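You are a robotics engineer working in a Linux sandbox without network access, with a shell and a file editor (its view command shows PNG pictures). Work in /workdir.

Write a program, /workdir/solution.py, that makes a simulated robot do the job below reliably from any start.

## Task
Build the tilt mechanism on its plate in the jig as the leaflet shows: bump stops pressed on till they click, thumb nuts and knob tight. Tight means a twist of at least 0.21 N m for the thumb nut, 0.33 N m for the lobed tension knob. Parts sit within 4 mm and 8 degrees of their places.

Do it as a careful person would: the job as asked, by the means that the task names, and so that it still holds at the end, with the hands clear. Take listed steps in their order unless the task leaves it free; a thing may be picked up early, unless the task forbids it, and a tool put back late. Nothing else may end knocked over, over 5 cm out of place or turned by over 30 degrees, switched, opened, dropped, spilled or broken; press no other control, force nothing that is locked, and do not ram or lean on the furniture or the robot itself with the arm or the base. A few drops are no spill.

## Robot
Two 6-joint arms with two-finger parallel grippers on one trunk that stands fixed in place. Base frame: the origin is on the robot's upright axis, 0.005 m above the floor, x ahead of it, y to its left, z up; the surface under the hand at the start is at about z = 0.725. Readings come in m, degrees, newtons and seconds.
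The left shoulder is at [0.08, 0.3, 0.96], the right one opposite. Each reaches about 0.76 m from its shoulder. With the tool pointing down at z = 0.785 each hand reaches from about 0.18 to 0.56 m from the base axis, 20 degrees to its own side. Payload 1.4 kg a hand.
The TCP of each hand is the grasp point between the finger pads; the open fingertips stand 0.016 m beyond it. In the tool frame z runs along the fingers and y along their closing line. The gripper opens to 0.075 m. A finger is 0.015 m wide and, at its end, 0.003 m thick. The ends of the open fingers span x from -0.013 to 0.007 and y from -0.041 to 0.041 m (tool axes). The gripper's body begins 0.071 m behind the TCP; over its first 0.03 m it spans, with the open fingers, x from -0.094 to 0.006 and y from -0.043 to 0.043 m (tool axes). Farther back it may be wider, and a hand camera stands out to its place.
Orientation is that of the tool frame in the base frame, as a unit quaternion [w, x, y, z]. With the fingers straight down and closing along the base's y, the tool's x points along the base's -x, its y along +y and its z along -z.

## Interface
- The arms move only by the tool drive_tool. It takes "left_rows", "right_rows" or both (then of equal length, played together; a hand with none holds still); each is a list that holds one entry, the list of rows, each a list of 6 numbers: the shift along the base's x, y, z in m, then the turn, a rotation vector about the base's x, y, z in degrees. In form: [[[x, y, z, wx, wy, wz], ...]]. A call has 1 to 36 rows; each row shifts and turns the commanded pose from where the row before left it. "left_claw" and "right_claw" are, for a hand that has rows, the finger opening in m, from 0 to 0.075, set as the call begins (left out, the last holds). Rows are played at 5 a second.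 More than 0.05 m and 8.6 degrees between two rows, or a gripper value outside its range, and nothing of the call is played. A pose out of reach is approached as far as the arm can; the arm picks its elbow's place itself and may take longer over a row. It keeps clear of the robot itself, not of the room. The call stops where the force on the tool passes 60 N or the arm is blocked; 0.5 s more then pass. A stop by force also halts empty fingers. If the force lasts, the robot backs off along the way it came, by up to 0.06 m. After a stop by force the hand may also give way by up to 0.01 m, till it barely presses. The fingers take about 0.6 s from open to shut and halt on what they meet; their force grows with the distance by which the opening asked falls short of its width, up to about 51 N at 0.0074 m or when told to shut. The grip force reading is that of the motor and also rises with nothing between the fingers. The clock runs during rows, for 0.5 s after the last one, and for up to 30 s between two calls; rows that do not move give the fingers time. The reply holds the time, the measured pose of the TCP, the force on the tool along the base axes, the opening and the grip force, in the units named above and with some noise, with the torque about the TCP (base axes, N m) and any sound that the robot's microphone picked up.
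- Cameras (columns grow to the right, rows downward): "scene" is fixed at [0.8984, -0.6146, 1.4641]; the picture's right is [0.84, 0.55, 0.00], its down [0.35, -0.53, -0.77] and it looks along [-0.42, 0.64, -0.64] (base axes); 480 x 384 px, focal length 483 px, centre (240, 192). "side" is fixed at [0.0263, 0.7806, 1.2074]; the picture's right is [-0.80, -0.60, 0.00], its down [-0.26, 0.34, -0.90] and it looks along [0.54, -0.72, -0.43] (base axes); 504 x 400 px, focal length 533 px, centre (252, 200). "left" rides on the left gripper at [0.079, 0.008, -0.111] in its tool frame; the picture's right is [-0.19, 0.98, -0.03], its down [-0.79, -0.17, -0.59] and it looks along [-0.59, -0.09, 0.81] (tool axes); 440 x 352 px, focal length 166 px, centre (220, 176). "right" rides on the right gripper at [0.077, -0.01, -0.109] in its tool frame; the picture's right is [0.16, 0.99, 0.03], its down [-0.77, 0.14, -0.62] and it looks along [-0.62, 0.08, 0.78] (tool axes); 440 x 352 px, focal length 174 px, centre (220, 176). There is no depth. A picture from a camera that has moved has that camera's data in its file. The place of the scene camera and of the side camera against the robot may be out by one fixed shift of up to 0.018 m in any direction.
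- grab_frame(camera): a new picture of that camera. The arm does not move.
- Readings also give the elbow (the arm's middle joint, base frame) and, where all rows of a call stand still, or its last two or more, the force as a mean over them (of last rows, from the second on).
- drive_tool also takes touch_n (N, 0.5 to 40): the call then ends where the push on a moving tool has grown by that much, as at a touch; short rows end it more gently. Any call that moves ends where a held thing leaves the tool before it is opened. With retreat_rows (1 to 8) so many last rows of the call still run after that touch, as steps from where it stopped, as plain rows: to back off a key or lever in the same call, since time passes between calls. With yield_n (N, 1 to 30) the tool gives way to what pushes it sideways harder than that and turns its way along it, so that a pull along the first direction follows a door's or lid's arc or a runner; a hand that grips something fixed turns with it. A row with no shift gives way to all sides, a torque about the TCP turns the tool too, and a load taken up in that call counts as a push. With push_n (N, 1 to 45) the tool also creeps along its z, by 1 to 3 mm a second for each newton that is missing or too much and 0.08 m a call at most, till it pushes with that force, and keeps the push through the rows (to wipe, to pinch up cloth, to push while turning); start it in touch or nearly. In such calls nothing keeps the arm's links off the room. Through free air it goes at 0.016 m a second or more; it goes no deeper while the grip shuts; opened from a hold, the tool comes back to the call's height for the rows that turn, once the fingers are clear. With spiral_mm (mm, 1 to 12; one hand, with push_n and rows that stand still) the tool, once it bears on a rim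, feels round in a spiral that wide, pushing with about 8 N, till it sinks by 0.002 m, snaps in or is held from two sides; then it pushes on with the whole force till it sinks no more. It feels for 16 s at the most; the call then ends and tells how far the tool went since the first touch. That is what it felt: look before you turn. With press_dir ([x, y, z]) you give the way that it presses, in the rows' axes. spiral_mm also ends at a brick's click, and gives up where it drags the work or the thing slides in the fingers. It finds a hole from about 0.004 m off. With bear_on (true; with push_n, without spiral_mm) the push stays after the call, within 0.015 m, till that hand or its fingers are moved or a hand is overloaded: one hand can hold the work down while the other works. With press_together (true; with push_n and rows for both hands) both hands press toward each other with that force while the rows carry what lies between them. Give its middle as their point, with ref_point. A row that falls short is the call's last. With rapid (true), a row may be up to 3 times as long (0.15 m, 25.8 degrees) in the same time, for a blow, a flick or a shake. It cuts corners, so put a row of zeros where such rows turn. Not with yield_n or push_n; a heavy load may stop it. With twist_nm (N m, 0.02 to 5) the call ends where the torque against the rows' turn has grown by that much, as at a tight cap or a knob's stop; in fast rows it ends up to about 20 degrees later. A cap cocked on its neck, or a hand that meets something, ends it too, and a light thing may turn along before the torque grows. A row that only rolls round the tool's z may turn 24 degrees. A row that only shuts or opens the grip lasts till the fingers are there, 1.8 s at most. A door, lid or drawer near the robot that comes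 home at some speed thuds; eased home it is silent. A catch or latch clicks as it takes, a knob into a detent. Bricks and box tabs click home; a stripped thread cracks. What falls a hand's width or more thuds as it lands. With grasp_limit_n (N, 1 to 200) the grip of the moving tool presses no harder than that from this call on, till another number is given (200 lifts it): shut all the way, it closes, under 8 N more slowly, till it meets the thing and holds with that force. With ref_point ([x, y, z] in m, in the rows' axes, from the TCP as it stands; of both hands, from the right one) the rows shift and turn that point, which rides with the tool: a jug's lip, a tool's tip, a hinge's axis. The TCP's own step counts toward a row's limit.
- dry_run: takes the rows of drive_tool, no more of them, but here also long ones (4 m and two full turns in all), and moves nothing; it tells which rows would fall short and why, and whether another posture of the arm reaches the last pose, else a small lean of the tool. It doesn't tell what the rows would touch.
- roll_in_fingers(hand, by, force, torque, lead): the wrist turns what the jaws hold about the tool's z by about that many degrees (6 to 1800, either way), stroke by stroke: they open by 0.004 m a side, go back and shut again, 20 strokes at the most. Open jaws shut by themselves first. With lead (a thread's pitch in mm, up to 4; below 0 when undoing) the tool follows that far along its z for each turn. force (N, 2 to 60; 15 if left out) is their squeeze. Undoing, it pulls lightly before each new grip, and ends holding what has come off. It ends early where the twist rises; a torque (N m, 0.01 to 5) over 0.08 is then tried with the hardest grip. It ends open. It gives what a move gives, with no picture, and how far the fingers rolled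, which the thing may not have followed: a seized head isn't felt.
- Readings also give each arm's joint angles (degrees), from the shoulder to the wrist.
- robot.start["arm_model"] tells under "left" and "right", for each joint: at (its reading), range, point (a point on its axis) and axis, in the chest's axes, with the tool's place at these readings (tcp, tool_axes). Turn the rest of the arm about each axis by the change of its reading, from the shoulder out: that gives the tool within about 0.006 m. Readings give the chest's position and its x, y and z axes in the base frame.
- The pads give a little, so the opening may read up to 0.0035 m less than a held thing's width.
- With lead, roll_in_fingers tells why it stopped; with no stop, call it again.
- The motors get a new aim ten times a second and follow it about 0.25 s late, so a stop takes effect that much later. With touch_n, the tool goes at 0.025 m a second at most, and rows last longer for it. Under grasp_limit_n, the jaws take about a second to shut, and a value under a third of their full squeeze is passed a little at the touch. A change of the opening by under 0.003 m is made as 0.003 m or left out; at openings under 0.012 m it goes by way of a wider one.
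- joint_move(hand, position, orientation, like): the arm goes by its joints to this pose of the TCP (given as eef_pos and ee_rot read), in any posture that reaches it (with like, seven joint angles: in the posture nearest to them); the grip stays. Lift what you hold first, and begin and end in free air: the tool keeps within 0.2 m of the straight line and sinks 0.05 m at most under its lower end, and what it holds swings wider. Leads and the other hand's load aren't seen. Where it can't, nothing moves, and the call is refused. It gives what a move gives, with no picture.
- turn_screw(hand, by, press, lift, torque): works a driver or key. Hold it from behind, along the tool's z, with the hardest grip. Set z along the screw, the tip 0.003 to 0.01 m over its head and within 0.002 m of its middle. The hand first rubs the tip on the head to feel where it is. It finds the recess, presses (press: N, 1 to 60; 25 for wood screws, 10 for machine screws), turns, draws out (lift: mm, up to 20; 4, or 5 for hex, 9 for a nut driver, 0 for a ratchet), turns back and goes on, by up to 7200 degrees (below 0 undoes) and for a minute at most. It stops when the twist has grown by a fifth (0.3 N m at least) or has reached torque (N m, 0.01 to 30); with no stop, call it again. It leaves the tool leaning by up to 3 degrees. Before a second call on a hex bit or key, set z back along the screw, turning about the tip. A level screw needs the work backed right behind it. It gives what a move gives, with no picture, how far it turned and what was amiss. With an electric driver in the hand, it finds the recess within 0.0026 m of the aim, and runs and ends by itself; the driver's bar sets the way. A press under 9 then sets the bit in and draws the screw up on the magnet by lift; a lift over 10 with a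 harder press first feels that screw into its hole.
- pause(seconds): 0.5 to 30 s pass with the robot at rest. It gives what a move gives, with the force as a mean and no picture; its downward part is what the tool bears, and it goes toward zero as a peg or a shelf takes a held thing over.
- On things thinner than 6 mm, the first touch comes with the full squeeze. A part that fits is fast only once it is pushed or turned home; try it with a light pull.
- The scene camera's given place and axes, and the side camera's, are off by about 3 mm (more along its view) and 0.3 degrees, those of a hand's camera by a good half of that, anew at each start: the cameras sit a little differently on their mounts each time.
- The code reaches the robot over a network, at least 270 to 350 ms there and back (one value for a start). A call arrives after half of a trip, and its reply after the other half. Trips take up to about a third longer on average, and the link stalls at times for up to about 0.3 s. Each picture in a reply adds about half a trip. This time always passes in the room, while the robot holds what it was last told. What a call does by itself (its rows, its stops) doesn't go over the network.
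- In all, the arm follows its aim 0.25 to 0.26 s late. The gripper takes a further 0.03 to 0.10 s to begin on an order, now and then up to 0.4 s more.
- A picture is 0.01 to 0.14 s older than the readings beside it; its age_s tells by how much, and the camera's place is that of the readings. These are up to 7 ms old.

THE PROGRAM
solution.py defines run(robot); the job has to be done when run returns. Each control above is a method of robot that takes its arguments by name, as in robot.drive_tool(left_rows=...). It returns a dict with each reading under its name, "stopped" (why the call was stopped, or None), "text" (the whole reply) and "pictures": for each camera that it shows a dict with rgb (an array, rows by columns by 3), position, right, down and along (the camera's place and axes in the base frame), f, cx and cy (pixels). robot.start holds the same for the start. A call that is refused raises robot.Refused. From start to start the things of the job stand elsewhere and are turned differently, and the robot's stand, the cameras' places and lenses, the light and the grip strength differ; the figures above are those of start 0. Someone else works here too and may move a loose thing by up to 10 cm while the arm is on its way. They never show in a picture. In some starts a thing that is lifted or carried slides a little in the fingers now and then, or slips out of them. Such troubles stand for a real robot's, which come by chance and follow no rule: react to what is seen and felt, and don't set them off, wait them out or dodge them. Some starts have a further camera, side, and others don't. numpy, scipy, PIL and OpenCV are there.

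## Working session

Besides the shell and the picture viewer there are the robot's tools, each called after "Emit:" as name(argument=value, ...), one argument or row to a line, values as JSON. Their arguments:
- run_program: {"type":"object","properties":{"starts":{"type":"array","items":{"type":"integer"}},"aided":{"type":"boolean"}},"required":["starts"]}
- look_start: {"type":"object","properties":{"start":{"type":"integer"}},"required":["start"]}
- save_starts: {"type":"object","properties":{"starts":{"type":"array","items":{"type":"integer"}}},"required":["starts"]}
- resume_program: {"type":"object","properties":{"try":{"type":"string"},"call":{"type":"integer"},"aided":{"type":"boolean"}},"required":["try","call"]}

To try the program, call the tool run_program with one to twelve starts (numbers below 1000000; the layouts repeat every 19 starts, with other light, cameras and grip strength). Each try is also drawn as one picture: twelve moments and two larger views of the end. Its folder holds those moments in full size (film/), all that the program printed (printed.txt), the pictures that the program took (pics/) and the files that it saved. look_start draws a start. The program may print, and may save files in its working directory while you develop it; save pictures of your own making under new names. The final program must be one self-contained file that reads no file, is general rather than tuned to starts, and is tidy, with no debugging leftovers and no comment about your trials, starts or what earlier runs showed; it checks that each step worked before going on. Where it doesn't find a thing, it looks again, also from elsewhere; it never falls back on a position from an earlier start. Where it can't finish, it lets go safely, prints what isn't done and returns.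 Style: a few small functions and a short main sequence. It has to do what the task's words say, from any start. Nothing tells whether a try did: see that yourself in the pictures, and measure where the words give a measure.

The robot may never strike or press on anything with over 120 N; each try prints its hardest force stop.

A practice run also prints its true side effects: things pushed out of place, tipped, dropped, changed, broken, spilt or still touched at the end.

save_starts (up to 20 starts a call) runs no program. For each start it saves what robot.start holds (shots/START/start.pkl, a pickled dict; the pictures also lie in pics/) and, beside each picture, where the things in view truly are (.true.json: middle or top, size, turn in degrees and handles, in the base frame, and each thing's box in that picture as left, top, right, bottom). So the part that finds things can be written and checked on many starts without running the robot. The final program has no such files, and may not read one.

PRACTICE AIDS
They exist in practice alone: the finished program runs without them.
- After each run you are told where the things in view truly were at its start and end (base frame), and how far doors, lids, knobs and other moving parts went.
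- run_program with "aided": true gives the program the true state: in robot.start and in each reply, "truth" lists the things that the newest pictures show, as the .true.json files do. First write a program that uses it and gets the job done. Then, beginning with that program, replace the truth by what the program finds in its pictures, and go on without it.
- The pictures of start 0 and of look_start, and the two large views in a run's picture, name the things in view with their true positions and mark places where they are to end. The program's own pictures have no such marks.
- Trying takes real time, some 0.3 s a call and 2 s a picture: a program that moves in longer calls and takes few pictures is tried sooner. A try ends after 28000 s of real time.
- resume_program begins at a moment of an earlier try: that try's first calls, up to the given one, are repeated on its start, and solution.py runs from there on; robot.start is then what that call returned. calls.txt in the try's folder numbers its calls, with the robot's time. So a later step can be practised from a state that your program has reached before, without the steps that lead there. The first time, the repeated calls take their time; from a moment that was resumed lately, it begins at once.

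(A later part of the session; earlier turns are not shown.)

```bash
cd /workdir && sed -n 560,960p solution.py
```

```text
FIXTURES = [
    loft(BOARD, (1, TABLE), (1, 0)), loft(PLATE, (1, 0), (1, PLATE_TOP)), LONG_STUD_SOLID, drum(6, 0, 15, 0, 32),
    *[drum(6, 0, 47, *stud) for stud in STUDS],
    *[drum(6, 0, 14, x, -32) for x in (-30, 30)],
    *[block((x - 10, x + 10), (-12, 20), (0, 10)) for x in (-30, 30)],
    *[block((x - 2, x + 2), (46, 66), (0, 28)) for x in (-30, 70)],
    *[block((-49, 49), (y - 7, y + 7), (0, 7)) for y in (-128, 128)],
    *[block((x - 7, x + 7), (y - 12, y + 12), (0, 7)) for x in (-92, 92) for y in (-104, 90)],
    *[drum(6, 0, 12, *peg) for peg in THIN_PEGS], *[drum(12, 0, 15, *peg) for peg in THICK_PEGS],
    *[block((x - 4, x + 4), (y - 12, y + 12), (0, 22)) for x, y in ((-68, 296), (-11, 296), (-50, 365), (60, 365))],
    *[block((-36, 36), (y - 4, y + 4), (0, 12)) for y in (-216, -316)], block((-24, -16), (334, 342), (0, 18))]


def spins(count, span=360):
    return turn(Z, np.arange(count) * span / count)


SPINS, HALF_TURNS, ON_SIDE, ON_HEAD = spins(24), spins(2), turn(Y, 90), turn(Y, 180)
# Colours against the table's: the least and most of ln(red / green), ln(green / blue) and ln(brightness).
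RED = [(0.5, 0.1, -1.5), (1.5, 3, 0.3)]
CRIMSON = [(0.8, -0.6, -1.6), (2.5, 0.8, 0.1)]
BRASS = [(0.1, 0.45, -2), (0.55, 3, 0.6)]
BLUE = [(-1.5, -1, -1.8), (0.05, -0.15, 0)]
WHITE = [(-0.05, -0.07, -0.55), (0.11, 0.15, 0.7)]
BLACK = [(-0.15, -0.15, -2.5), (0.2, 0.25, -0.75)]
SLATE = [(-0.12, -0.16, -1.2), (0.04, 0.02, 0.1)]
MIRROR = [(-0.06, -0.08, -1.2), (0.28, 0.45, 0.15)]


class Kind:
    """A kind of part, standing upright on its origin.

    Each grip is a closing line (None: any line across z), the point for the pads' middle and the width there.
    Its twins are the poses in which it works the same, its rests those in which it can lie on level ground.
    """

    def __init__(self, name, colour, sure_score, shape, grips, twins, rests):
        self.name, self.colour, self.sure_score, self.shape, self.grips = name, colour, sure_score, shape, grips
        self.twins, self.round, self.reversible = twins, len(twins) >= len(SPINS), len(twins) > len(SPINS)
        self.size = np.ptp(shape.corners, axis=0)
        self.sway = min(0.55 * np.degrees(np.arctan2(self.size[:2].min(), self.size[2])), 17)
        self.middle = (shape.corners.min(0) + shape.corners.max(0)) / 2
        self.rests = self.set_down(np.concatenate(rests))

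    def nearest_twin(self, pose, other):
        """Of the poses that are as good as this one, the most like the other."""
        twins = pose @ self.twins
        twin = twins[norm(turn_of(twins @ inv(other)), axis=1).argmin()]
        return twin @ turn(Z, self.round * turn_of(inv(twin) @ other)[2])

    def set_down(self, poses):
        """These poses, shifted so that the part's middle is over the origin and its lowest point at zero height."""
        poses = shift(-carry(poses, [self.middle])[:, 0]) @ poses
        return shift(-carry(poses, self.shape.corners)[..., 2].min(1)[:, None] * Z) @ poses


def tube(name, colour, sure_score, width, height, bore, grip_height):
    """A round part that works either way up."""
    return Kind(name, colour, sure_score, Shape([drum(width, 0, height)], [drum(bore, 0, height)]),
                [(None, grip_height * Z, width), (None, (height - grip_height) * Z, width), (Z, height / 2 * Z, height)],
                np.r_[SPINS, SPINS @ shift(height * Z) @ ON_HEAD], [SPINS[:1], spins(12, 180) @ ON_SIDE])


SADDLE = [(-12, 0), (12, 0), (12, 22), (7.2, 22), (5.4, 18.3), (5.4, 10), (-5.4, 10), (-5.4, 18.3), (-7.2, 22), (-12, 22)]
LOBES = circle(36) * (44.6 + 3.1 * np.cos(np.arange(36) * np.pi / 3))[:, None]

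STOP = Kind("bump stop", RED, 0.5, Shape([loft(circle(), (16, 0), (16, 17), (10, 21))], [drum(6.6, 0, 21)[:1]]),
            [(None, 11 * Z, 16), (Z, 10.5 * Z, 21)], SPINS, [[np.eye(4), ON_HEAD], SPINS @ ON_SIDE])
BUSH = Kind("saddle bush", WHITE, 0.45, Shape([carry(turn(Z, 90) @ turn(X, 90), loft(SADDLE, (1, -6), (1, 6)))]),
            [(Y, 16 * Z, 24), (X, 16 * Z, 12), (Z, 11 * Z, 22)], HALF_TURNS,
            [spins(12, 180), spins(12, 180) @ ON_HEAD, SPINS @ ON_SIDE, SPINS @ turn(X, 90)])
PIN = Kind("pivot pin", MIRROR, 0.42, Shape([rod((14, -42), (14, -38), (10, -38), (10, 38), (14, 38), (14, 42))]),
           [(Y, np.array([x, 0, 1.]), 10) for x in (-5, 5)], (HALF_TURNS[:, None] @ turn(X, np.arange(-18, 19, 9))).reshape(-1, 4, 4),
           [spins(36, 180)])
SMALL_SPRING = tube("small spring", BRASS, 0.38, 12.2, 14.6, 8.5, 10)
LEVER = Kind("height lever rod", MIRROR, 0.42,
             Shape([rod((8, -45), (8, -39), (14, -39), (14, -35), (8, -35), (8, -25), (14, -25), (14, -21), (8, -21), (8, 105)),
                    block((-7, 7), (-34, -4), (-1.5, 1.5)), block((105, 139), (-10.5, 10.5), (-3, 3))]),
             [(Y, np.array([35, 0, 1.]), 8)], SPINS[:1], [spins(96)])
SLEEVE = tube("spacer sleeve", MIRROR, 0.66, 14, 30, 6.5, 21)
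COVER = Kind("mechanism cover", SLATE, 0.55,
             Shape([block((-42, 42), (-99, 99), (0, 4)), drum(38, 4, 30, 0, 28)],
                   [drum(7.5, 0, 4, x, y - 4) for x, y in STUDS] + [drum(9.3, 0, 4, 0, -36), drum(28.5, 4, 30, 0, 28)[1:]]),
             [(None, np.array([0, 28, 17.]), 38)], SPINS[:1], [spins(96)])
NUT = Kind("thumb nut", BRASS, 0.55, Shape([drum(21.6, 4, 13)], [drum(6, 0, 13), drum(13, 0, 4)[:1]], [drum(13, 0, 4)]),
           [(None, 11 * Z, 22), (None, 7 * Z, 22), (Z, 6.5 * Z, 13)], SPINS,
           [[np.eye(4), ON_HEAD], SPINS @ ON_SIDE, SPINS @ turn(Y, 43)])
TENSION_SPRING = tube("tension spring", BLUE, 0.42, 21.6, 39.5, 14.5, 28)
DISC = tube("thrust disc", WHITE, 0.66, 32, 8, 9.2, 7)
KNOB = Kind("tension knob", BLACK, 0.62, Shape([loft(LOBES, (1, 9), (1, 28), (0.82, 32))], [], [drum(25, 0, 9)]),
            [(turn(Z, angle)[:3, 0], z * Z, 43 if angle % 60 else 47.7) for z in (20, 11) for angle in range(0, 180, 30)], spins(6),
            [spins(5, 60), spins(5, 60) @ ON_HEAD, SPINS @ ON_SIDE @ turn(Z, 30)])
# The cover is looked for on its rails, and the lever round its crimson paddle.
COVER.rests, LEVER.rests = raised(COVER.rests, 12), raised(spins(96), 5) @ turn(Y, 3) @ shift(-122 * X)
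COVER_PLACE = shift([0, 4, 34])

# Where the parts go, in the leaflet's order, from how far above that they first meet their seat, and the push to get them in.
Seat = namedtuple("Seat", "kind pose rim force")
SEATS = [
    *[Seat(STOP, shift([x, -32, 4]), 10, 10) for x in (30, -30)],
    *[Seat(BUSH, shift([x, 4, 4]), 6, 14) for x in (30, -30)],
    Seat(PIN, shift([0, 4, 19.5]), 11, 5),
    Seat(SMALL_SPRING, shift([0, 32, 4]), 11, 3),
    Seat(LEVER, shift([0, 56, 20.5]), 11, 4),
    *[Seat(SLEEVE, shift([*stud, 4]), 43, 5) for stud in STUDS[::-1]],
    Seat(COVER, COVER_PLACE, 65, 6),
    *[Seat(NUT, shift([*stud, 38]), 9, 5) for stud in STUDS],
    Seat(TENSION_SPRING, shift([*LONG_STUD, 38]), 61, 3),
    Seat(DISC, shift([*LONG_STUD, 78]), 21, 3),
    Seat(KNOB, shift([*LONG_STUD, 86]), 13, 5)]
TORQUES = {NUT: 0.21, KNOB: 0.33}
HOMES = {PIN: shift([-40, 296, 19.5]), LEVER: shift([-20, 365, 19.5]), DISC: shift([90, -235, 6])}


class Part:
    def __init__(self, kind, pose, score=1):
        self.kind, self.pose, self.score, self.fitted, self.failures, self.moves = kind, pose, score, False, [], 0

    def overlaps(self, other):
        """Whether either part's middle lies in or close to the other's box; the fitted cover counts as a floor."""
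        return any(np.all(np.abs(carry(inv(a.pose), b.middle) - a.kind.middle) < a.kind.size / 2 + 4)
                   for a, b in ((self, other), (other, self)) if not a.covers)

    @property
    def covers(self):
        return self.fitted and self.kind is COVER

    @property
    def sure(self):
        return self.score > self.kind.sure_score

    @property
    def lying(self):
        return 20 < tilt_of(self.pose) < 160

    @property
    def middle(self):
        return carry(self.pose, self.kind.middle)

    @property
    def rests(self):
        """The ways in which the part can lie where it is."""
        ground = COVERED if self.middle[2] > COVERED.floor(self.middle) else BARE
        return shift([*self.middle[:2], ground.floor(self.middle)]) @ self.kind.rests

    @property
    def solids(self):
        return [carry(self.pose, solid) for solid in self.kind.shape.solids]


def solids_of(parts):
    return [solid for part in parts for solid in part.solids]


class Ground:
    """A map of the heights of the table, the jig and these solids: half mm over the table for each square mm."""
    CORNER, SIZE = np.array([-450, -720]), (1050, 1440)

    def __init__(self, solids=()):
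        self.maps = {0: np.zeros(self.SIZE, np.uint16)}
        for solid in sorted([*FIXTURES, *solids], key=lambda s: s[..., 2].max()):
            rings = (solid[..., :2] - self.CORNER)[..., ::-1].round().astype(np.int32)
            outline = rings[0] if np.ptp(rings, axis=0).max() < 1 else cv2.convexHull(rings.reshape(-1, 2))
            cv2.fillPoly(self.maps[0], [outline], 2 * float(solid[..., 2].max() - TABLE))

    def height(self, points, margin=0):
        """The greatest height within the margin round each point, or the least for a margin below zero."""
        if margin not in self.maps:
            disc = cv2.getStructuringElement(cv2.MORPH_ELLIPSE, (2 * abs(margin) + 1,) * 2)
            self.maps[margin] = (cv2.dilate if margin > 0 else cv2.erode)(self.maps[0], disc)
        rows, columns = ((points[..., k] + (0.5 - self.CORNER[k])).astype(int).clip(0, self.SIZE[k] - 1) for k in (0, 1))
        return self.maps[margin][rows, columns] / 2 + TABLE

    def floor(self, points):
        """The height without what is too narrow to stand on."""
        if "floor" not in self.maps:
            self.maps["floor"] = cv2.morphologyEx(self.maps[0], cv2.MORPH_OPEN, np.ones((25, 25)))
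        return self.height(points, "floor")

    def headroom(self, poses, points, margin):
        """How far each pose could sink before one of its points comes down on something."""
        points = carry(poses, points)
        return (points[..., 2] - self.height(points, margin)).min(-1)


BARE, COVERED = Ground(), Ground(Part(COVER, COVER_PLACE).solids[:1])


# ---------------------------------------------------------------- the hands

FADING = list(np.linspace(1, 0, 7))
LIGHT = 2.5
ROSETTE = np.array([np.sin(5 * angle) * np.r_[np.cos(angle), np.sin(angle), 0] for angle in np.arange(1, 30) * np.pi / 30])
MOST_DROOP = np.array([0.5, 3, 2.5, 3, 2.5, 1])


def finger_solids(outline, gap):
    """A piece of both fingers, from its corners' x and z in the tool's frame and the thickness there."""
    x, z, thickness = np.array(outline, float).T
    finger = np.array([np.c_[x, 0 * x + gap / 2, z], np.c_[x, thickness + gap / 2, z]])
    return [finger, (finger * [1, -1, 1])[::-1]]


def fingers_shown(gap):
    """The fingers' ends as the hand's camera sees them, then their roots."""
    return (finger_solids([(6, -25, 10.3), (-35.6, -25, 10.3), (-6.7, 15, 2.4), (6, 15, 2.4)], gap + 0.7)
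            + finger_solids([(6, -70, 32), (-100, -70, 26), (-100, -52, 26), (-40, -22, 10), (6, -22, 10)], gap))


def skin(solid, pitch):
    """Points all over a solid with four corners to a ring."""
    counts = [int(norm(np.diff(solid.reshape(2, 4, 3)[:, [0, 1, 3, 2]].reshape(2, 2, 2, 3), axis=k), axis=-1).max() / pitch) + 2
              for k in range(3)]
    shares = np.stack(np.meshgrid(*[np.linspace(0, 1, count) for count in counts]), -1).reshape(-1, 3)
    a, b, c = shares[((shares == 0) | (shares == 1)).any(1)].T
    return np.einsum("in,jn,ijk->nk", [1 - a, a], [(1 - b) * (1 - c), (1 - b) * c, b * c, b * (1 - c)], solid)


def hand_points(gap, mount):
    """Points on the fingertips, and on the rest of the gripper and its camera, in the tool's frame."""
    tips = finger_solids([(6, -8, 7.5), (-29, -8, 7.5), (-6.5, 16, 3), (6, 16, 3)], gap)
    rest = (finger_solids([(6, -25, 11), (-45, -25, 11), (-29, -8, 7.5), (6, -8, 7.5)], gap)
            + finger_solids([(6, -62, 24), (-70, -44, 16), (-45, -25, 11), (6, -25, 11)], gap)
            + finger_solids([(-60, -66, 16), (-97, -66, 16), (-97, -54, 16), (-70, -44, 16)], gap)
            + [block((-94, 6), (-44, 44), (-76, -70)), block((0, 75), (-9, 9), (-113, -106)), block((-76, -12), (-32, 32), (-200, -76)),
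               carry(mount, block((-12, 12), (-12, 12), (-12, 12)))])
    return np.concatenate([skin(s, 4) for s in tips]), np.concatenate([skin(s, 8 if s[..., 2].min() > -150 else 25) for s in rest])


def tremble(levels):
    """Leads for the joints that swing to and fro from row to row."""
    return np.outer(np.multiply(levels, (-1.0) ** np.arange(len(levels))), STICTION)


class Hand:
    """One arm with its gripper and camera; it takes and gives poses in the jig's frame.

    The aim is the reading that is wanted, the order what the motors are told so that the soft joints get there.
    """

    def __init__(self, robot, belief, side):
        self.robot, self.belief, self.side = robot, belief, side
        self.reading = None
        self.take(robot.start)
        self.aim = self.order = self.reading
        self.droop, self.droop_doubt, self.heard = np.zeros(6), 1, ""
        self.mount = inv(self.reading) @ camera_pose(robot.start["pictures"][side])
        self.part, self.hold, self.white, self.parked, self.outlines = None, None, None, False, {}

    def take(self, reply):
        before, self.reply = self.reading, reply
        w, x, y, z = self.read("ee_rot")
        self.reading = shift(1000 * self.read("eef_pos"))
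        self.reading[:3, :3] = Rotation.from_quat([x, y, z, w]).as_matrix()
        if before is not None:
            self.belief.moved(self.side, joint_angles(self.side, self.reading) - joint_angles(self.side, before))

    def read(self, name):
        return np.array(self.reply[f"{self.side}_{name}"])

    @property
    def pose(self):
        return self.belief.tool(self.side, self.reading)

    @property
    def shoulder(self):
        return place_of(self.belief.to_jig(shift(SHOULDER[self.side])))

    @property
    def gap(self):
        return 1000 * self.read("gripper_width") / self.belief.size

    def angles(self, poses):
        """The joint angles that reach these poses, near enough for planning."""
        return joint_angles(self.side, self.belief.to_base(poses)) - self.belief.errors(self.side)[1]

    def slack(self, poses):
        """How many degrees the joint that is nearest its limit has left."""
        angles = self.angles(poses)
        return np.minimum(angles - JOINT_LOW, JOINT_HIGH - angles).min(-1)

    def points(self, gap):
        gap = round(gap * self.belief.size)
        if gap not in self.outlines:
            self.outlines[gap] = hand_points(gap, self.mount)
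        return [points / self.belief.size for points in self.outlines[gap]]

    def path(self, poses, speed):
        """The aims, row by row, that lead to these poses one after the other."""
        path = [self.aim]
        for pose in poses:
            path += paced(line(self.side, path[-1], self.belief.reading(self.side, pose)), speed)
        return path[1:] or path

    def rows_to(self, angles):
        """Take the order on to these joint angles; returns the rows for that, no finer than the robot takes them."""
        step = step_between(self.order, link_poses(self.side, angles)[-1])
        pieces = int(max(norm(step[:3]) / 49, norm(step[3:]) / 8.5)) + 1
        move, swing = (step[:3] / pieces).round(1), (step[3:] / pieces).round(2)
        self.order = stepped(self.order, pieces * np.r_[move, swing])
        return [np.r_[move / 1000, swing].tolist()] * pieces

    def follow(self, path, lead=0, gap=None, **options):
        """Play a path of aims, with the joints led on by so much more; tells whether it got through."""
        if gap is not None:
            options[f"{self.side}_claw"] = float(np.clip(gap * self.belief.size / 1000, 0, 0.075))
        angles = joint_angles(self.side, np.array(path))
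        self.droop_doubt = min(self.droop_doubt + 0.03 + np.ptp(angles, axis=0).max() / 60, 2)
        self.aim, rows = path[-1], sum(map(self.rows_to, np.clip(angles + self.droop + lead, JOINT_LOW, JOINT_HIGH)), [])
        for first in range(0, len(rows), 36):
            options[f"{self.side}_rows"] = [rows[first:first + 36]]
            self.take(self.robot.drive_tool(**options))
            self.heard += str(self.reply.get("heard") or "")
            if self.reply["stopped"] or "out of reach" in self.reply["text"]:
                self.aim = self.order = self.reading
                return False
        return True

    def go(self, *poses, speed=200, rest=0, gap=None):
        """Aim at these poses one after the other; the soft arm presses lightly on what holds it back."""
        path = self.path(poses, speed)
        return self.follow(path + path[-1:] * rest, gap=gap)

    def glide(self, path, gap=None):
        """Follow a path through free air, shake the joints loose at its end, and learn how far they droop."""
        through = self.follow(path + path[-1:] * 6, tremble([0] * (len(path) - 1) + FADING), gap)
        gain = self.droop_doubt = self.droop_doubt / (1 + self.droop_doubt)
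        miss = joint_angles(self.side, self.aim) - joint_angles(self.side, self.reading)
        self.droop = np.clip(self.droop + gain * miss, -MOST_DROOP, MOST_DROOP)
        return through

    def move(self, *poses, speed=80, gap=None):
        return self.glide(self.path(poses, speed), gap)

    def home_in(self, goal, within=1.0, tries=3):
        """Move to a pose again and again till the arm comes to rest close to it."""
        for _ in range(tries):
            self.move(goal)
            miss = norm(step_between(self.pose, goal) * [1, 1, 0.6, 0.4, 0.4, 0.4])
            if miss < within:
                break
            self.droop_doubt += miss > 2.5

    def land(self, pose, speed=12):
        """Go slowly toward a pose, trembling so that no joint sticks."""
        path = self.path([pose], speed)
        return self.follow(path + path[-1:] * 3, tremble([0.8] * len(path) + FADING[2::2]))

    def bearing(self, path, forces, direction=-Z):
        """The leads for the joints that make the tool press with these forces along a path."""
        return np.reshape(forces, (-1, 1)) * [pressing(self.side, row, direction) for row in joint_angles(self.side, np.array(path))]

    def press(self, force, radius=0, shake=1.0):
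        """Bear down lightly, rub to and fro over the aim if a radius is given, and press for a moment; the light push stays on."""
        rub = list(shift(radius * ROSETTE) @ self.aim) if radius else []
        ramp = list(np.linspace(LIGHT, force, int(force / 4) + 1))
        forces = [LIGHT] * len(rub) + ramp + [force] * 3 + ramp[::-1]
        path = rub + [self.aim] * (len(forces) - len(rub))
        return self.follow(path, self.bearing(path, forces) + tremble([shake] * (len(path) - 1) + [0]))

    def find_fingers(self, picture, mount):
        shape = Shape(fingers_shown(self.gap * self.belief.size)[:2])
        shape.sharp[:], shape.length[shape.points[:, 2] < -20] = False, 0
        view = View(picture, scaled(self.belief.seat(self.side, mount), self.belief.size))
        pose, weight, agree = fit_shape(shape, np.eye(4), [view], np.diag([3, 3, 3, .01, .01, .01]) ** 2, (6, 4, 3, 2, 1.5))
        if agree > 0.6:
            self.belief.learn_seat(self.side, mount, place_of(pose), weight[:3, :3] / 4)

    def look(self, clutter, vague=0):
        return self.study(self.robot.grab_frame(camera=self.side)["pictures"][self.side], clutter, vague)

    def look_back(self, view, clutter, vague):
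        """Study an earlier view once more."""
        now = self.reply
        self.take(view.reply)
        view = self.study(view.picture, clutter, vague)
        self.take(now)
        return view

    def study(self, picture, clutter, vague):
        """Learn from the open fingers in a picture, and from the jig where the clutter leaves it free.

        The camera's pose that is found is trusted no further than to about vague mm.
        """
        belief, mount = self.belief, inv(self.reading) @ camera_pose(picture)
        if self.gap > 65 and not vague:
            self.find_fingers(picture, mount)
        pose, slope = belief.expect(self.side, self.reading, mount)
        fingers = [carry(self.pose, solid / belief.size) for solid in fingers_shown(self.gap * belief.size)]
        view = View(picture, pose).without(fingers)
        seen, cover = view.without(clutter), slope @ belief.cover @ slope.T
        weight, view.agree = track_jig(seen, cover + slope[:, :4] @ np.diag([4, 4, 0, 0.3]) @ slope[:, :4].T)
        weight = weight @ inv(np.eye(6) + np.diag(vague * np.repeat([1, 0.2], 3)) ** 2 @ weight)
        miss = step_between(pose, seen.pose)
        if view.agree >= 25:
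            if miss @ inv(np.eye(6) + weight @ cover) @ weight @ miss > 40:
                belief.doubt_jig(norm(miss[:2]))
            belief.learn(self.side, self.reading, mount, seen.pose, weight)
        view.hand, view.reply, view.picture, view.pose = self, self.reply, picture, self.pose @ belief.seat(self.side, mount)
        return view
```

```bash
cd /workdir && sed -n 1205,1575p solution.py
```

```text
        if way.cost < fair_cost:
            break
    return min(plans, key=lambda pair: pair[0].cost)


# ---------------------------------------------------------------- finding parts in the pictures

CELL, TILE = 3, 24
PALE, LONG = (BUSH, SLEEVE, DISC, PIN), (LEVER, COVER)
EASIEST_FIRST = [LEVER, PIN, COVER, KNOB, DISC, TENSION_SPRING, STOP, NUT, SMALL_SPRING, BUSH, SLEEVE]
# The heights of some ends, and whether they have a bore.
ENDS = {SLEEVE: {0: True, 30: True}, KNOB: {0: True}, STOP: {21: False}}
RESTING, LEANING = np.diag([3, 3, 0.7, 2, 2, 10]) ** 2, np.diag([3, 3, 3, 10, 10, 10]) ** 2


def grain(view):
    """For each pixel the direction of the edge there as a doubled angle, faint ones fading out, and whether it is free."""
    if not hasattr(view, "grain"):
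        smooth = cv2.GaussianBlur(view.rgb, (0, 0), 0.7)
        slope = (cv2.Sobel(smooth, -1, 1, 0) + 1j * cv2.Sobel(smooth, -1, 0, 1)) / 8
        energy = np.sum(np.abs(slope) ** 2, -1)
        doubled = np.sum(slope ** 2, -1) / (energy + 12 + 4 * np.median(energy)) * view.free
        view.grain = np.dstack([127 * doubled.real, 127 * doubled.imag, view.free]).astype(np.int8)
    return view.grain


def edge_scores(shape, poses, shifts, views):
    """How well a shape's edges run along the pictures' edges, from -1 to 1, for each pose with each shift.

    Edges in the shape's main direction count less, as any straight line would match those.
    """
    total, weight = np.zeros((2, len(poses), len(shifts)))
    for view in views:
        owner, points, normals, length = shape.edges(poses, view)
        local = np.float32((points - place_of(view.pose)) @ view.pose[:3, :3]).T[:, :, None] + np.float32(shifts @ view.pose[:3, :3]).T[:, None]
        pixels = np.float32(view.focal) * local[:2] / np.maximum(local[2], 1) + np.float32(view.centre + 0.5)[:, None, None]
        image = grain(view)
        found = image[pixels[1].clip(0, len(image) - 1).astype(int), pixels[0].clip(0, image.shape[1] - 1).astype(int)]
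        shares = np.float32((owner == np.arange(len(poses))[:, None]) * np.minimum(length, 8))
        doubled = (normals @ [1, 1j]) ** 2
        bias = (shares @ doubled / (shares.sum(1) + 1))[owner]
        bias /= np.maximum(np.abs(bias) / 0.3, 1)
        doubled = np.complex64((doubled - bias) / (1 - np.abs(bias) ** 2) / 127)[:, None]
        total += shares @ (found[..., 0] * doubled.real + found[..., 1] * doubled.imag)
        weight += shares @ found[..., 2]
    return total / (weight + 25)


def bore_scores(kind, poses, shifts, views):
    """For each pose with each shift: up to 1 for dark spots at its bores, down to -1 for one on a closed end that faces up."""
    total, weight = np.zeros((2, len(poses), len(shifts)))
    for view, (height, bored) in product(views, ENDS.get(kind, {}).items()):
        rings = carry(poses, loft(circle(6), (3.5, height), (13.5, height)).reshape(-1, 3))[:, None] + shifts[:, None]
        facing = np.sum(unit(place_of(view.pose) - rings[:, :, 0]) * poses[:, None, :3, 2], -1) * np.sign(height - 1)
        pixels = view.project(rings)
        light = np.log(sample(view.rgb, pixels).max(-1) + 4)
        share = np.maximum(facing - 0.2, 0) * view.shows(pixels).all(-1)
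        spot = np.clip((np.median(light[..., 6:], -1) - light[..., :6].min(-1) - 0.25) / 0.5, 0, 1)
        total += share * spot * (1 if bored else -poses[:, None, 2, 2].clip(0))
        weight += share
    return total / (weight + 0.05)


def match(kind, poses, shifts, views):
    return edge_scores(kind.shape, poses, shifts, views) + 0.3 * bore_scores(kind, poses, shifts, views)


def best_matches(kind, poses, shifts, views):
    """The best few of these poses and the best that points the other way, each with its best shift and its score."""
    scores = match(kind, poses, shifts, views)
    order = np.argsort(-scores.max(1))
    reverse = order[poses[order, :3, 2] @ poses[order[0], :3, 2] < -0.5]
    return [(scores[i].max(), shift(shifts[scores[i].argmax()]) @ poses[i]) for i in dict.fromkeys([*order[:3], *reverse[:1]])]


def colours_at(view, pixels):
    red, green, blue = np.log(sample(cv2.blur(view.rgb, (3, 3)), pixels).clip(3) / view.hand.white).T
    return np.float32(np.c_[red - green, green - blue, np.log(np.exp([red, green, blue]).mean(0))])


def within(colour, colours):
    return np.all((colours > colour[0]) & (colours < colour[1]), 1)


def score_of(kind, pose, views):
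    """How well the views show a part at this pose; the wrong colour halves the score."""
    inside = carry(pose, 0.25 * kind.middle + 0.75 * kind.shape.points)
    share = sum(within(kind.colour, colours_at(view, view.project(inside))).mean() / len(views) for view in views)
    return match(kind, pose[None], np.zeros((1, 3)), views)[0, 0] * min(0.5 + 1.7 * share, 1)


def settle(kind, pose, views, doubt=RESTING):
    """A guess of a part's pose fitted to the views, with its score."""
    pose = fit_shape(kind.shape, pose, views, doubt, (4, 3, 2, 1.5))[0]
    return score_of(kind, pose, views), pose


def propped(kind, pose, views):
    """The same for a long part that may lie askew on other things: it is rolled and swung about either end, ever more finely."""
    length, width, up = np.eye(3)[np.argsort(-kind.size)]
    steps = np.linspace(-1, 1, 9)
    swings = np.r_[[a * width + b * up for a, b in product(steps, steps)], 4 * np.outer(steps, length)]
    for angle, end in product((8, 4, 2), (0.4, -0.4)):
        pivot = shift(kind.middle + end * kind.size * length)
        pose = best_matches(kind, pose @ pivot @ turn(angle * swings) @ inv(pivot), angle / 3 * np.r_[[0 * Z], np.eye(3), -np.eye(3)], views)[0][1]
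    return settle(kind, pose, views, LEANING)


def locate(part, view, reach=9):
    """A part's score and pose in a new view, near where it was thought to be; farther if the view shows little of the jig."""
    kind, poses, views, reach = part.kind, part.pose[None], [view], reach + 8 * (view.agree < 80)
    if kind not in (COVER, *HOMES):
        poses = np.r_[poses, part.rests]
    steps = np.linspace(-reach, reach, reach + 1)
    guesses = best_matches(kind, poses, plan_points(steps, steps, 0).reshape(-1, 3), views)
    found = [settle(kind, pose, views) for _, pose in [(part.score, part.pose)] + guesses]
    found = [(score, kind.nearest_twin(pose, part.pose)) for score, pose in found]
    return max(found, key=lambda guess: guess[0] + bonus(guess[1], part.pose))


def bonus(pose, before=None):
    """Parts mostly stand upright, and mostly stay on the face that they lay on."""
    tilt = tilt_of(pose)
    return 0.06 * (tilt < 10) + 0.12 * (before is not None and abs(tilt - tilt_of(before)) < 15 and not 25 < tilt < 65)


def best_views(views, point, ground, count=4):
    """The nearest views in which nothing that is known stands before this point."""
    good = []
    for view in views:
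        sight = place_of(view.pose) - point
        ray = point + unit(sight) * np.arange(24, 140, 2.)[:, None]
        if view.depth(point) > 60 and view.shows(view.project(point)) and np.all(ray[:, 2] > ground.height(ray)):
            good.append((norm(sight), view))
    return [view for _, view in sorted(good, key=lambda pair: pair[0])[:count]]


class Search:
    """A search for parts among those cells of a grid on the floor that are marked as open."""

    def __init__(self, views, cells, open_cells):
        self.views, self.cells, self.open, self.seen = views, cells, open_cells, []
        self.found, self.untried = defaultdict(list), defaultdict(open_cells.copy)
        points = self.cells + 6 * Z
        for view in views:
            shown = np.nonzero(open_cells & view.shows(view.project(points)) & (view.depth(points) > 40))
            pixels = view.project(points[shown])
            edges = grain(view)[..., :2] / np.float32(127)
            cornered = cv2.blur(norm(edges, axis=-1), (15, 15)) - norm(cv2.blur(edges, (15, 15)), axis=-1)
            weights = (200 / norm(points[shown] - place_of(view.pose), axis=-1)) ** 4
            self.seen.append((shown, colours_at(view, pixels), sample(cornered, pixels) > 0.12, np.float32(weights)))

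    def likely(self, kind):
        """How much of what the pictures show round each cell looks like this kind, or at least like some small thing."""
        votes, total = np.zeros((2,) + self.cells.shape[:2])
        for shown, colours, cornered, weights in self.seen:
            alike = within(CRIMSON if kind is LEVER else kind.colour, colours) * (cornered if kind in PALE else 1)
            votes[shown] += weights * np.maximum(alike, 0.22 * cornered)
            total[shown] += weights
        window = (int(kind.size.min() / CELL / 2) | 1,) * 2
        likely = cv2.blur(votes / (total + 0.1) * self.open, (31, 31) if kind is COVER else window) * self.open
        return likely * np.where(self.cells[..., 2] < 0, 0.5, 1) if kind is COVER else likely

    def guesses(self, kind, ground, least):
        """For each patch of likely cells that has not been tried yet the best few ways to lie there, each with its score."""
        likely = self.likely(kind) * (ground.height(self.cells, 2) < self.cells[..., 2] + (16 if kind is COVER else 2))
        least *= {COVER: 1.6 * likely.max(), SMALL_SPRING: 0.5}.get(kind, 1)
        for _ in range(200):
            index = np.unravel_index((likely * self.untried[kind]).argmax(), likely.shape)
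            if likely[index] < max(least, 0.15):
                break
            peak = self.cells[index]
            patch = (norm((self.cells - peak)[..., :2], axis=-1) < TILE / 2 + 1) & self.untried[kind]
            shifts, self.untried[kind][patch] = self.cells[patch & (likely > 0.3 * likely[index])] - peak, False
            yield best_matches(kind, shift(peak) @ kind.rests, shifts, best_views(self.views, peak + 10 * Z, ground))

    def find(self, kind, count, parts, least):
        """Guesses at the so many parts of a kind that are missing, where they are at least this likely; the best first."""
        ground, found = Ground(solids_of(parts)), self.found[kind]
        if kind in HOMES:
            score, pose = settle(kind, HOMES[kind], best_views(self.views, carry(HOMES[kind], kind.middle), ground))
            found.append((2 * score, pose))
        if not any(kind in HOMES and part.sure for part in apart(kind, found, parts)):
            for patch in sorted(self.guesses(kind, ground, least), key=lambda patch: -patch[0][0])[:2 * count + 4]:
                views = best_views(self.views, carry(patch[0][1], kind.middle), ground)
                found += [settle(kind, pose, views) for _, pose in patch]
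            doubtful = [part for part in apart(kind, found, parts)[:2] if kind in LONG and part.score < 0.6]
            found += [propped(kind, part.pose, best_views(self.views, part.middle, ground)) for part in doubtful]
        return apart(kind, found, parts)


def apart(kind, found, parts):
    """The fair ones of these scored poses as parts, the best first, without those that overlap the jig or another part."""
    kept = []
    for score, pose in sorted(found, key=lambda guess: -guess[0] - bonus(guess[1])):
        part = Part(kind, pose, score)
        sunk = kind not in HOMES and part.middle[2] < BARE.height(part.middle, -1) + 2
        if score > kind.sure_score / 2 and not sunk and not any(part.overlaps(other) for other in parts + kept):
            kept.append(part)
    return kept


# ---------------------------------------------------------------- moving about the bench

# Tool poses for a look round: x and y in the base frame, heading, lean and roll, for the left hand.
STATIONS = [(320, 300, 0, -15, 0), (360, 460, 30, 15, 100), (560, 420, 15, 30, 100), (640, 420, 10, 40, 100),
            (520, 420, 15, 15, 100), (520, 300, 0, 0, 100), (520, 140, -20, 15, 70), (600, 260, -5, 30, 0),
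            (600, 100, -20, 30, -100), (480, 100, -25, 0, -100), (280, 140, -35, -15, -70), (320, 180, -25, -15, -35),
            (360, 220, -15, -15, -35)]
PARKING = (270, 430, 30, 0, 0)
BEAM = block((0, 178), (-700, 700), (0, 865))
TABLE_EDGE, WIDE_OPEN, HOVER = 190, 99, 40


def table_colour(views):
    """How the bare table in front of the jig looks in these views."""
    points = plan_points(np.arange(-230, -150, 10.), np.arange(-400, 400, 10.), TABLE).reshape(-1, 3)
    pixels = [view.project(points[view.depth(points) > 30]) for view in views]
    return np.median(np.concatenate([sample(view.rgb, at)[view.shows(at)] for view, at in zip(views, pixels) if len(at)]), 0)


class Bench:
    """The hands and the parts as far as they are known; ghosts are parts that turned out not to be there."""

    def __init__(self, robot):
        self.belief, self.parts, self.ghosts, self.failures, self.surveys, self.stale = Belief(), [], [], [], 0, True
        self.hands = [Hand(robot, self.belief, side) for side in ("left", "right")]
        self.robot, self.home = robot, None
        self.find_jig(robot.start)

    def find_jig(self, reply):
        """Take the jig's rough place from the scene camera."""
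        scene = reply["pictures"]["scene"]
        self.belief.move_jig(search_jig(View(scene, self.belief.to_jig(camera_pose(scene))), 200), 15)

    def ground(self, *without):
        beam = carry(self.belief.to_jig(np.eye(4)), BEAM / self.belief.size)
        return Ground([beam] + solids_of(part for part in self.parts if part not in without))

    def station(self, hand, x, y, heading, lean, roll, height=135):
        sign = 1 if hand.side == "left" else -1
        pose = tool_pose([x, sign * y, self.belief.mean[2] + height], sign * heading, lean) @ turn(Z, sign * roll)
        return self.belief.to_jig(pose)

    def park(self, hand):
        if not hand.parked:
            self.cross(hand, self.station(hand, *PARKING, height=190))
        hand.parked = True

    def clear_hands(self):
        for hand in self.hands:
            self.park(hand)

    def travel(self, hand, goal, gap=None, exact=True):
        """Cross over to a goal, with the other hand out of the way."""
        self.park(self.hands[hand is self.hands[0]])
        hand.parked = False
        if not self.cross(hand, goal, gap, exact) and exact:
            raise Failed(f"the {hand.side} hand did not get through")

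    def cross(self, hand, goal, gap=None, exact=False):
        """Go up as far as needed, across, and down to the goal; tells whether the hand got through."""
        gaps = np.unique(np.linspace(hand.gap, hand.gap if gap is None else min(gap, 80), 3).round())
        points = np.concatenate(sum(map(hand.points, gaps), []))[::2]
        if hand.part:
            points = np.r_[points, carry(hand.hold, hand.part.kind.shape.points)]
        low = line(hand.side, hand.aim, self.belief.reading(hand.side, goal))
        lifts = 12 - self.ground(hand.part).headroom(np.array([self.belief.tool(hand.side, aim) for aim in low]), points, 14)
        steps_apart = np.abs(np.arange(len(low)) - np.arange(len(low))[:, None])
        high = raised(low, np.max(lifts - 5 * np.maximum(steps_apart - 2, 0), 1).clip(0))
        up, down = (paced(np.array(ends), 150) * int(norm(ends[0] - ends[1]) > 2) for ends in ((low[0], high[0]), (high[-1], low[-1])))
        if up and gap is not None and not hand.follow(up):
            return False
        path = up * (gap is None) + paced(high, 200) + down
        return hand.glide(path[:-1] + [low[-1]], gap) if exact else hand.follow(path, gap=gap)

    def clutter(self, hand):
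        return solids_of(part for part in self.parts if part.fitted or part is hand.part)

    def look(self, hand, vague=0):
        if hand.part:
            hand.part.pose = hand.pose @ hand.hold
        return hand.look(self.clutter(hand), vague)

    def look_round(self):
        """Pictures from all the stations, which lie a little differently each time.

        They are studied over and over with growing trust, so that no single one leads the belief astray.
        """
        views, change = [], np.array([-12, -10, 0, 0, 0, 8]) * (self.surveys % 3)
        for hand, station in product(sorted(self.hands, key=lambda hand: hand.parked), STATIONS):
            self.travel(hand, self.station(hand, *(np.r_[station, 135] + change)), WIDE_OPEN, exact=False)
            views.append(self.look(hand, 16))
        for vague in (6, 2, 0):
            views = [view.hand.look_back(view, self.clutter(view.hand), vague) for view in views]
        return views

    def survey(self):
        """Look the whole bench over with both hands, and find the loose parts anew."""
        for _ in range(3):
            self.belief.doubt_jig(8)
            views = self.look_round()
            if np.mean([view.agree for view in views]) > 60:
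                break
            self.clear_hands()
            self.find_jig(self.robot.grab_frame(camera="scene"))
        else:
            raise Failed("the jig is not to be found")
        if self.home is None:
            self.home = self.belief.to_base(np.eye(4))
            for hand in self.hands:
                hand.white = table_colour([view for view in views if view.hand is hand])
        self.parts = [part for part in self.parts if part.fitted]
        self.search(views)
        self.ghosts, self.surveys, self.stale = [], self.surveys + 1, False

    def lose(self, part, *ghosts):
        self.parts.remove(part)
        self.ghosts, self.stale = self.ghosts + list(ghosts), True

    def with_failures(self, part):
        """Tell a part which grasps have failed near it."""
        part.failures = [grasp for grasp in self.failures if norm(place_of(grasp) - part.middle) < 40]
        return part

    def loose(self):
        return [part for part in self.parts if not part.fitted]

    def missing(self, *kinds):
        return sum(seat.kind in kinds for seat in SEATS) - sum(part.kind in kinds for part in self.parts)

    def search(self, views):
        """Find what is missing, in front of the leaflet and on the table: first what is plain, then the rest from close by."""
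        cells = plan_points(np.arange(-380, 570, CELL), np.arange(-690, 690, CELL), 0)
        cells[..., 2] = (COVERED if any(part.covers for part in self.parts) else BARE).floor(cells)
        base = carry(self.belief.to_base(np.eye(4)), cells * self.belief.size)
        x, y, _ = np.moveaxis(carry(inv(self.home), base) / self.belief.size, -1, 0)
        search = Search(views, cells, (base[..., 0] > TABLE_EDGE) & (x < np.where(np.abs(y) < 245, 220, 290)) & (np.abs(y) < 530))
        for kind in filter(self.missing, EASIEST_FIRST):
            self.parts += [part for part in self.guesses(search, kind, 0.5) if part.sure][:self.missing(kind)]
        for kind in filter(self.missing, EASIEST_FIRST):
            for part in self.guesses(search, kind, 0.2)[:self.missing(kind) + 3]:
                if self.missing(kind) and (part.sure or self.confirms(part)):
                    self.parts.append(part)

    def guesses(self, search, kind, least):
        return search.find(kind, self.missing(kind), self.parts + [ghost for ghost in self.ghosts if ghost.kind is kind], least)

    def confirms(self, part):
        """Whether a picture from as close as a hand gets shows this part."""
        ground, ways = self.ground(), []
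        backs, leans = np.reshape(np.meshgrid([20, 50, 100, 170], [-20, 0, 20, 40]), (2, -1))
        for hand in self.hands:
            tools = tool_pose(70 * Z - np.outer(backs, X), 0 * leans, leans)
            tools = shift(part.middle) @ turn(Z, heading_of(part.middle - hand.shoulder)) @ tools
            tools = raised(tools, np.maximum(15 - ground.headroom(tools, np.concatenate(hand.points(78)), 14), 0))
            costs = strain(hand, tools) + norm(place_of(tools) - part.middle, axis=1) / 20
            ways.append(Way(costs.min(), hand, tools[costs.argmin()]))
        way = cheapest(ways)
        if way.cost == np.inf:
            return False
        self.travel(way.hand, way.grasp, WIDE_OPEN, exact=False)
        part.score, part.pose = locate(part, self.look(way.hand), 5)
        return part.score > 0.75 * part.kind.sure_score and not any(map(part.overlaps, self.parts))


# ---------------------------------------------------------------- taking and putting down

PEG = Kind("peg", MIRROR, 0, Shape([drum(12, 0, 15)]), [(None, 10 * Z, 12)], SPINS, [SPINS[:1]])
```

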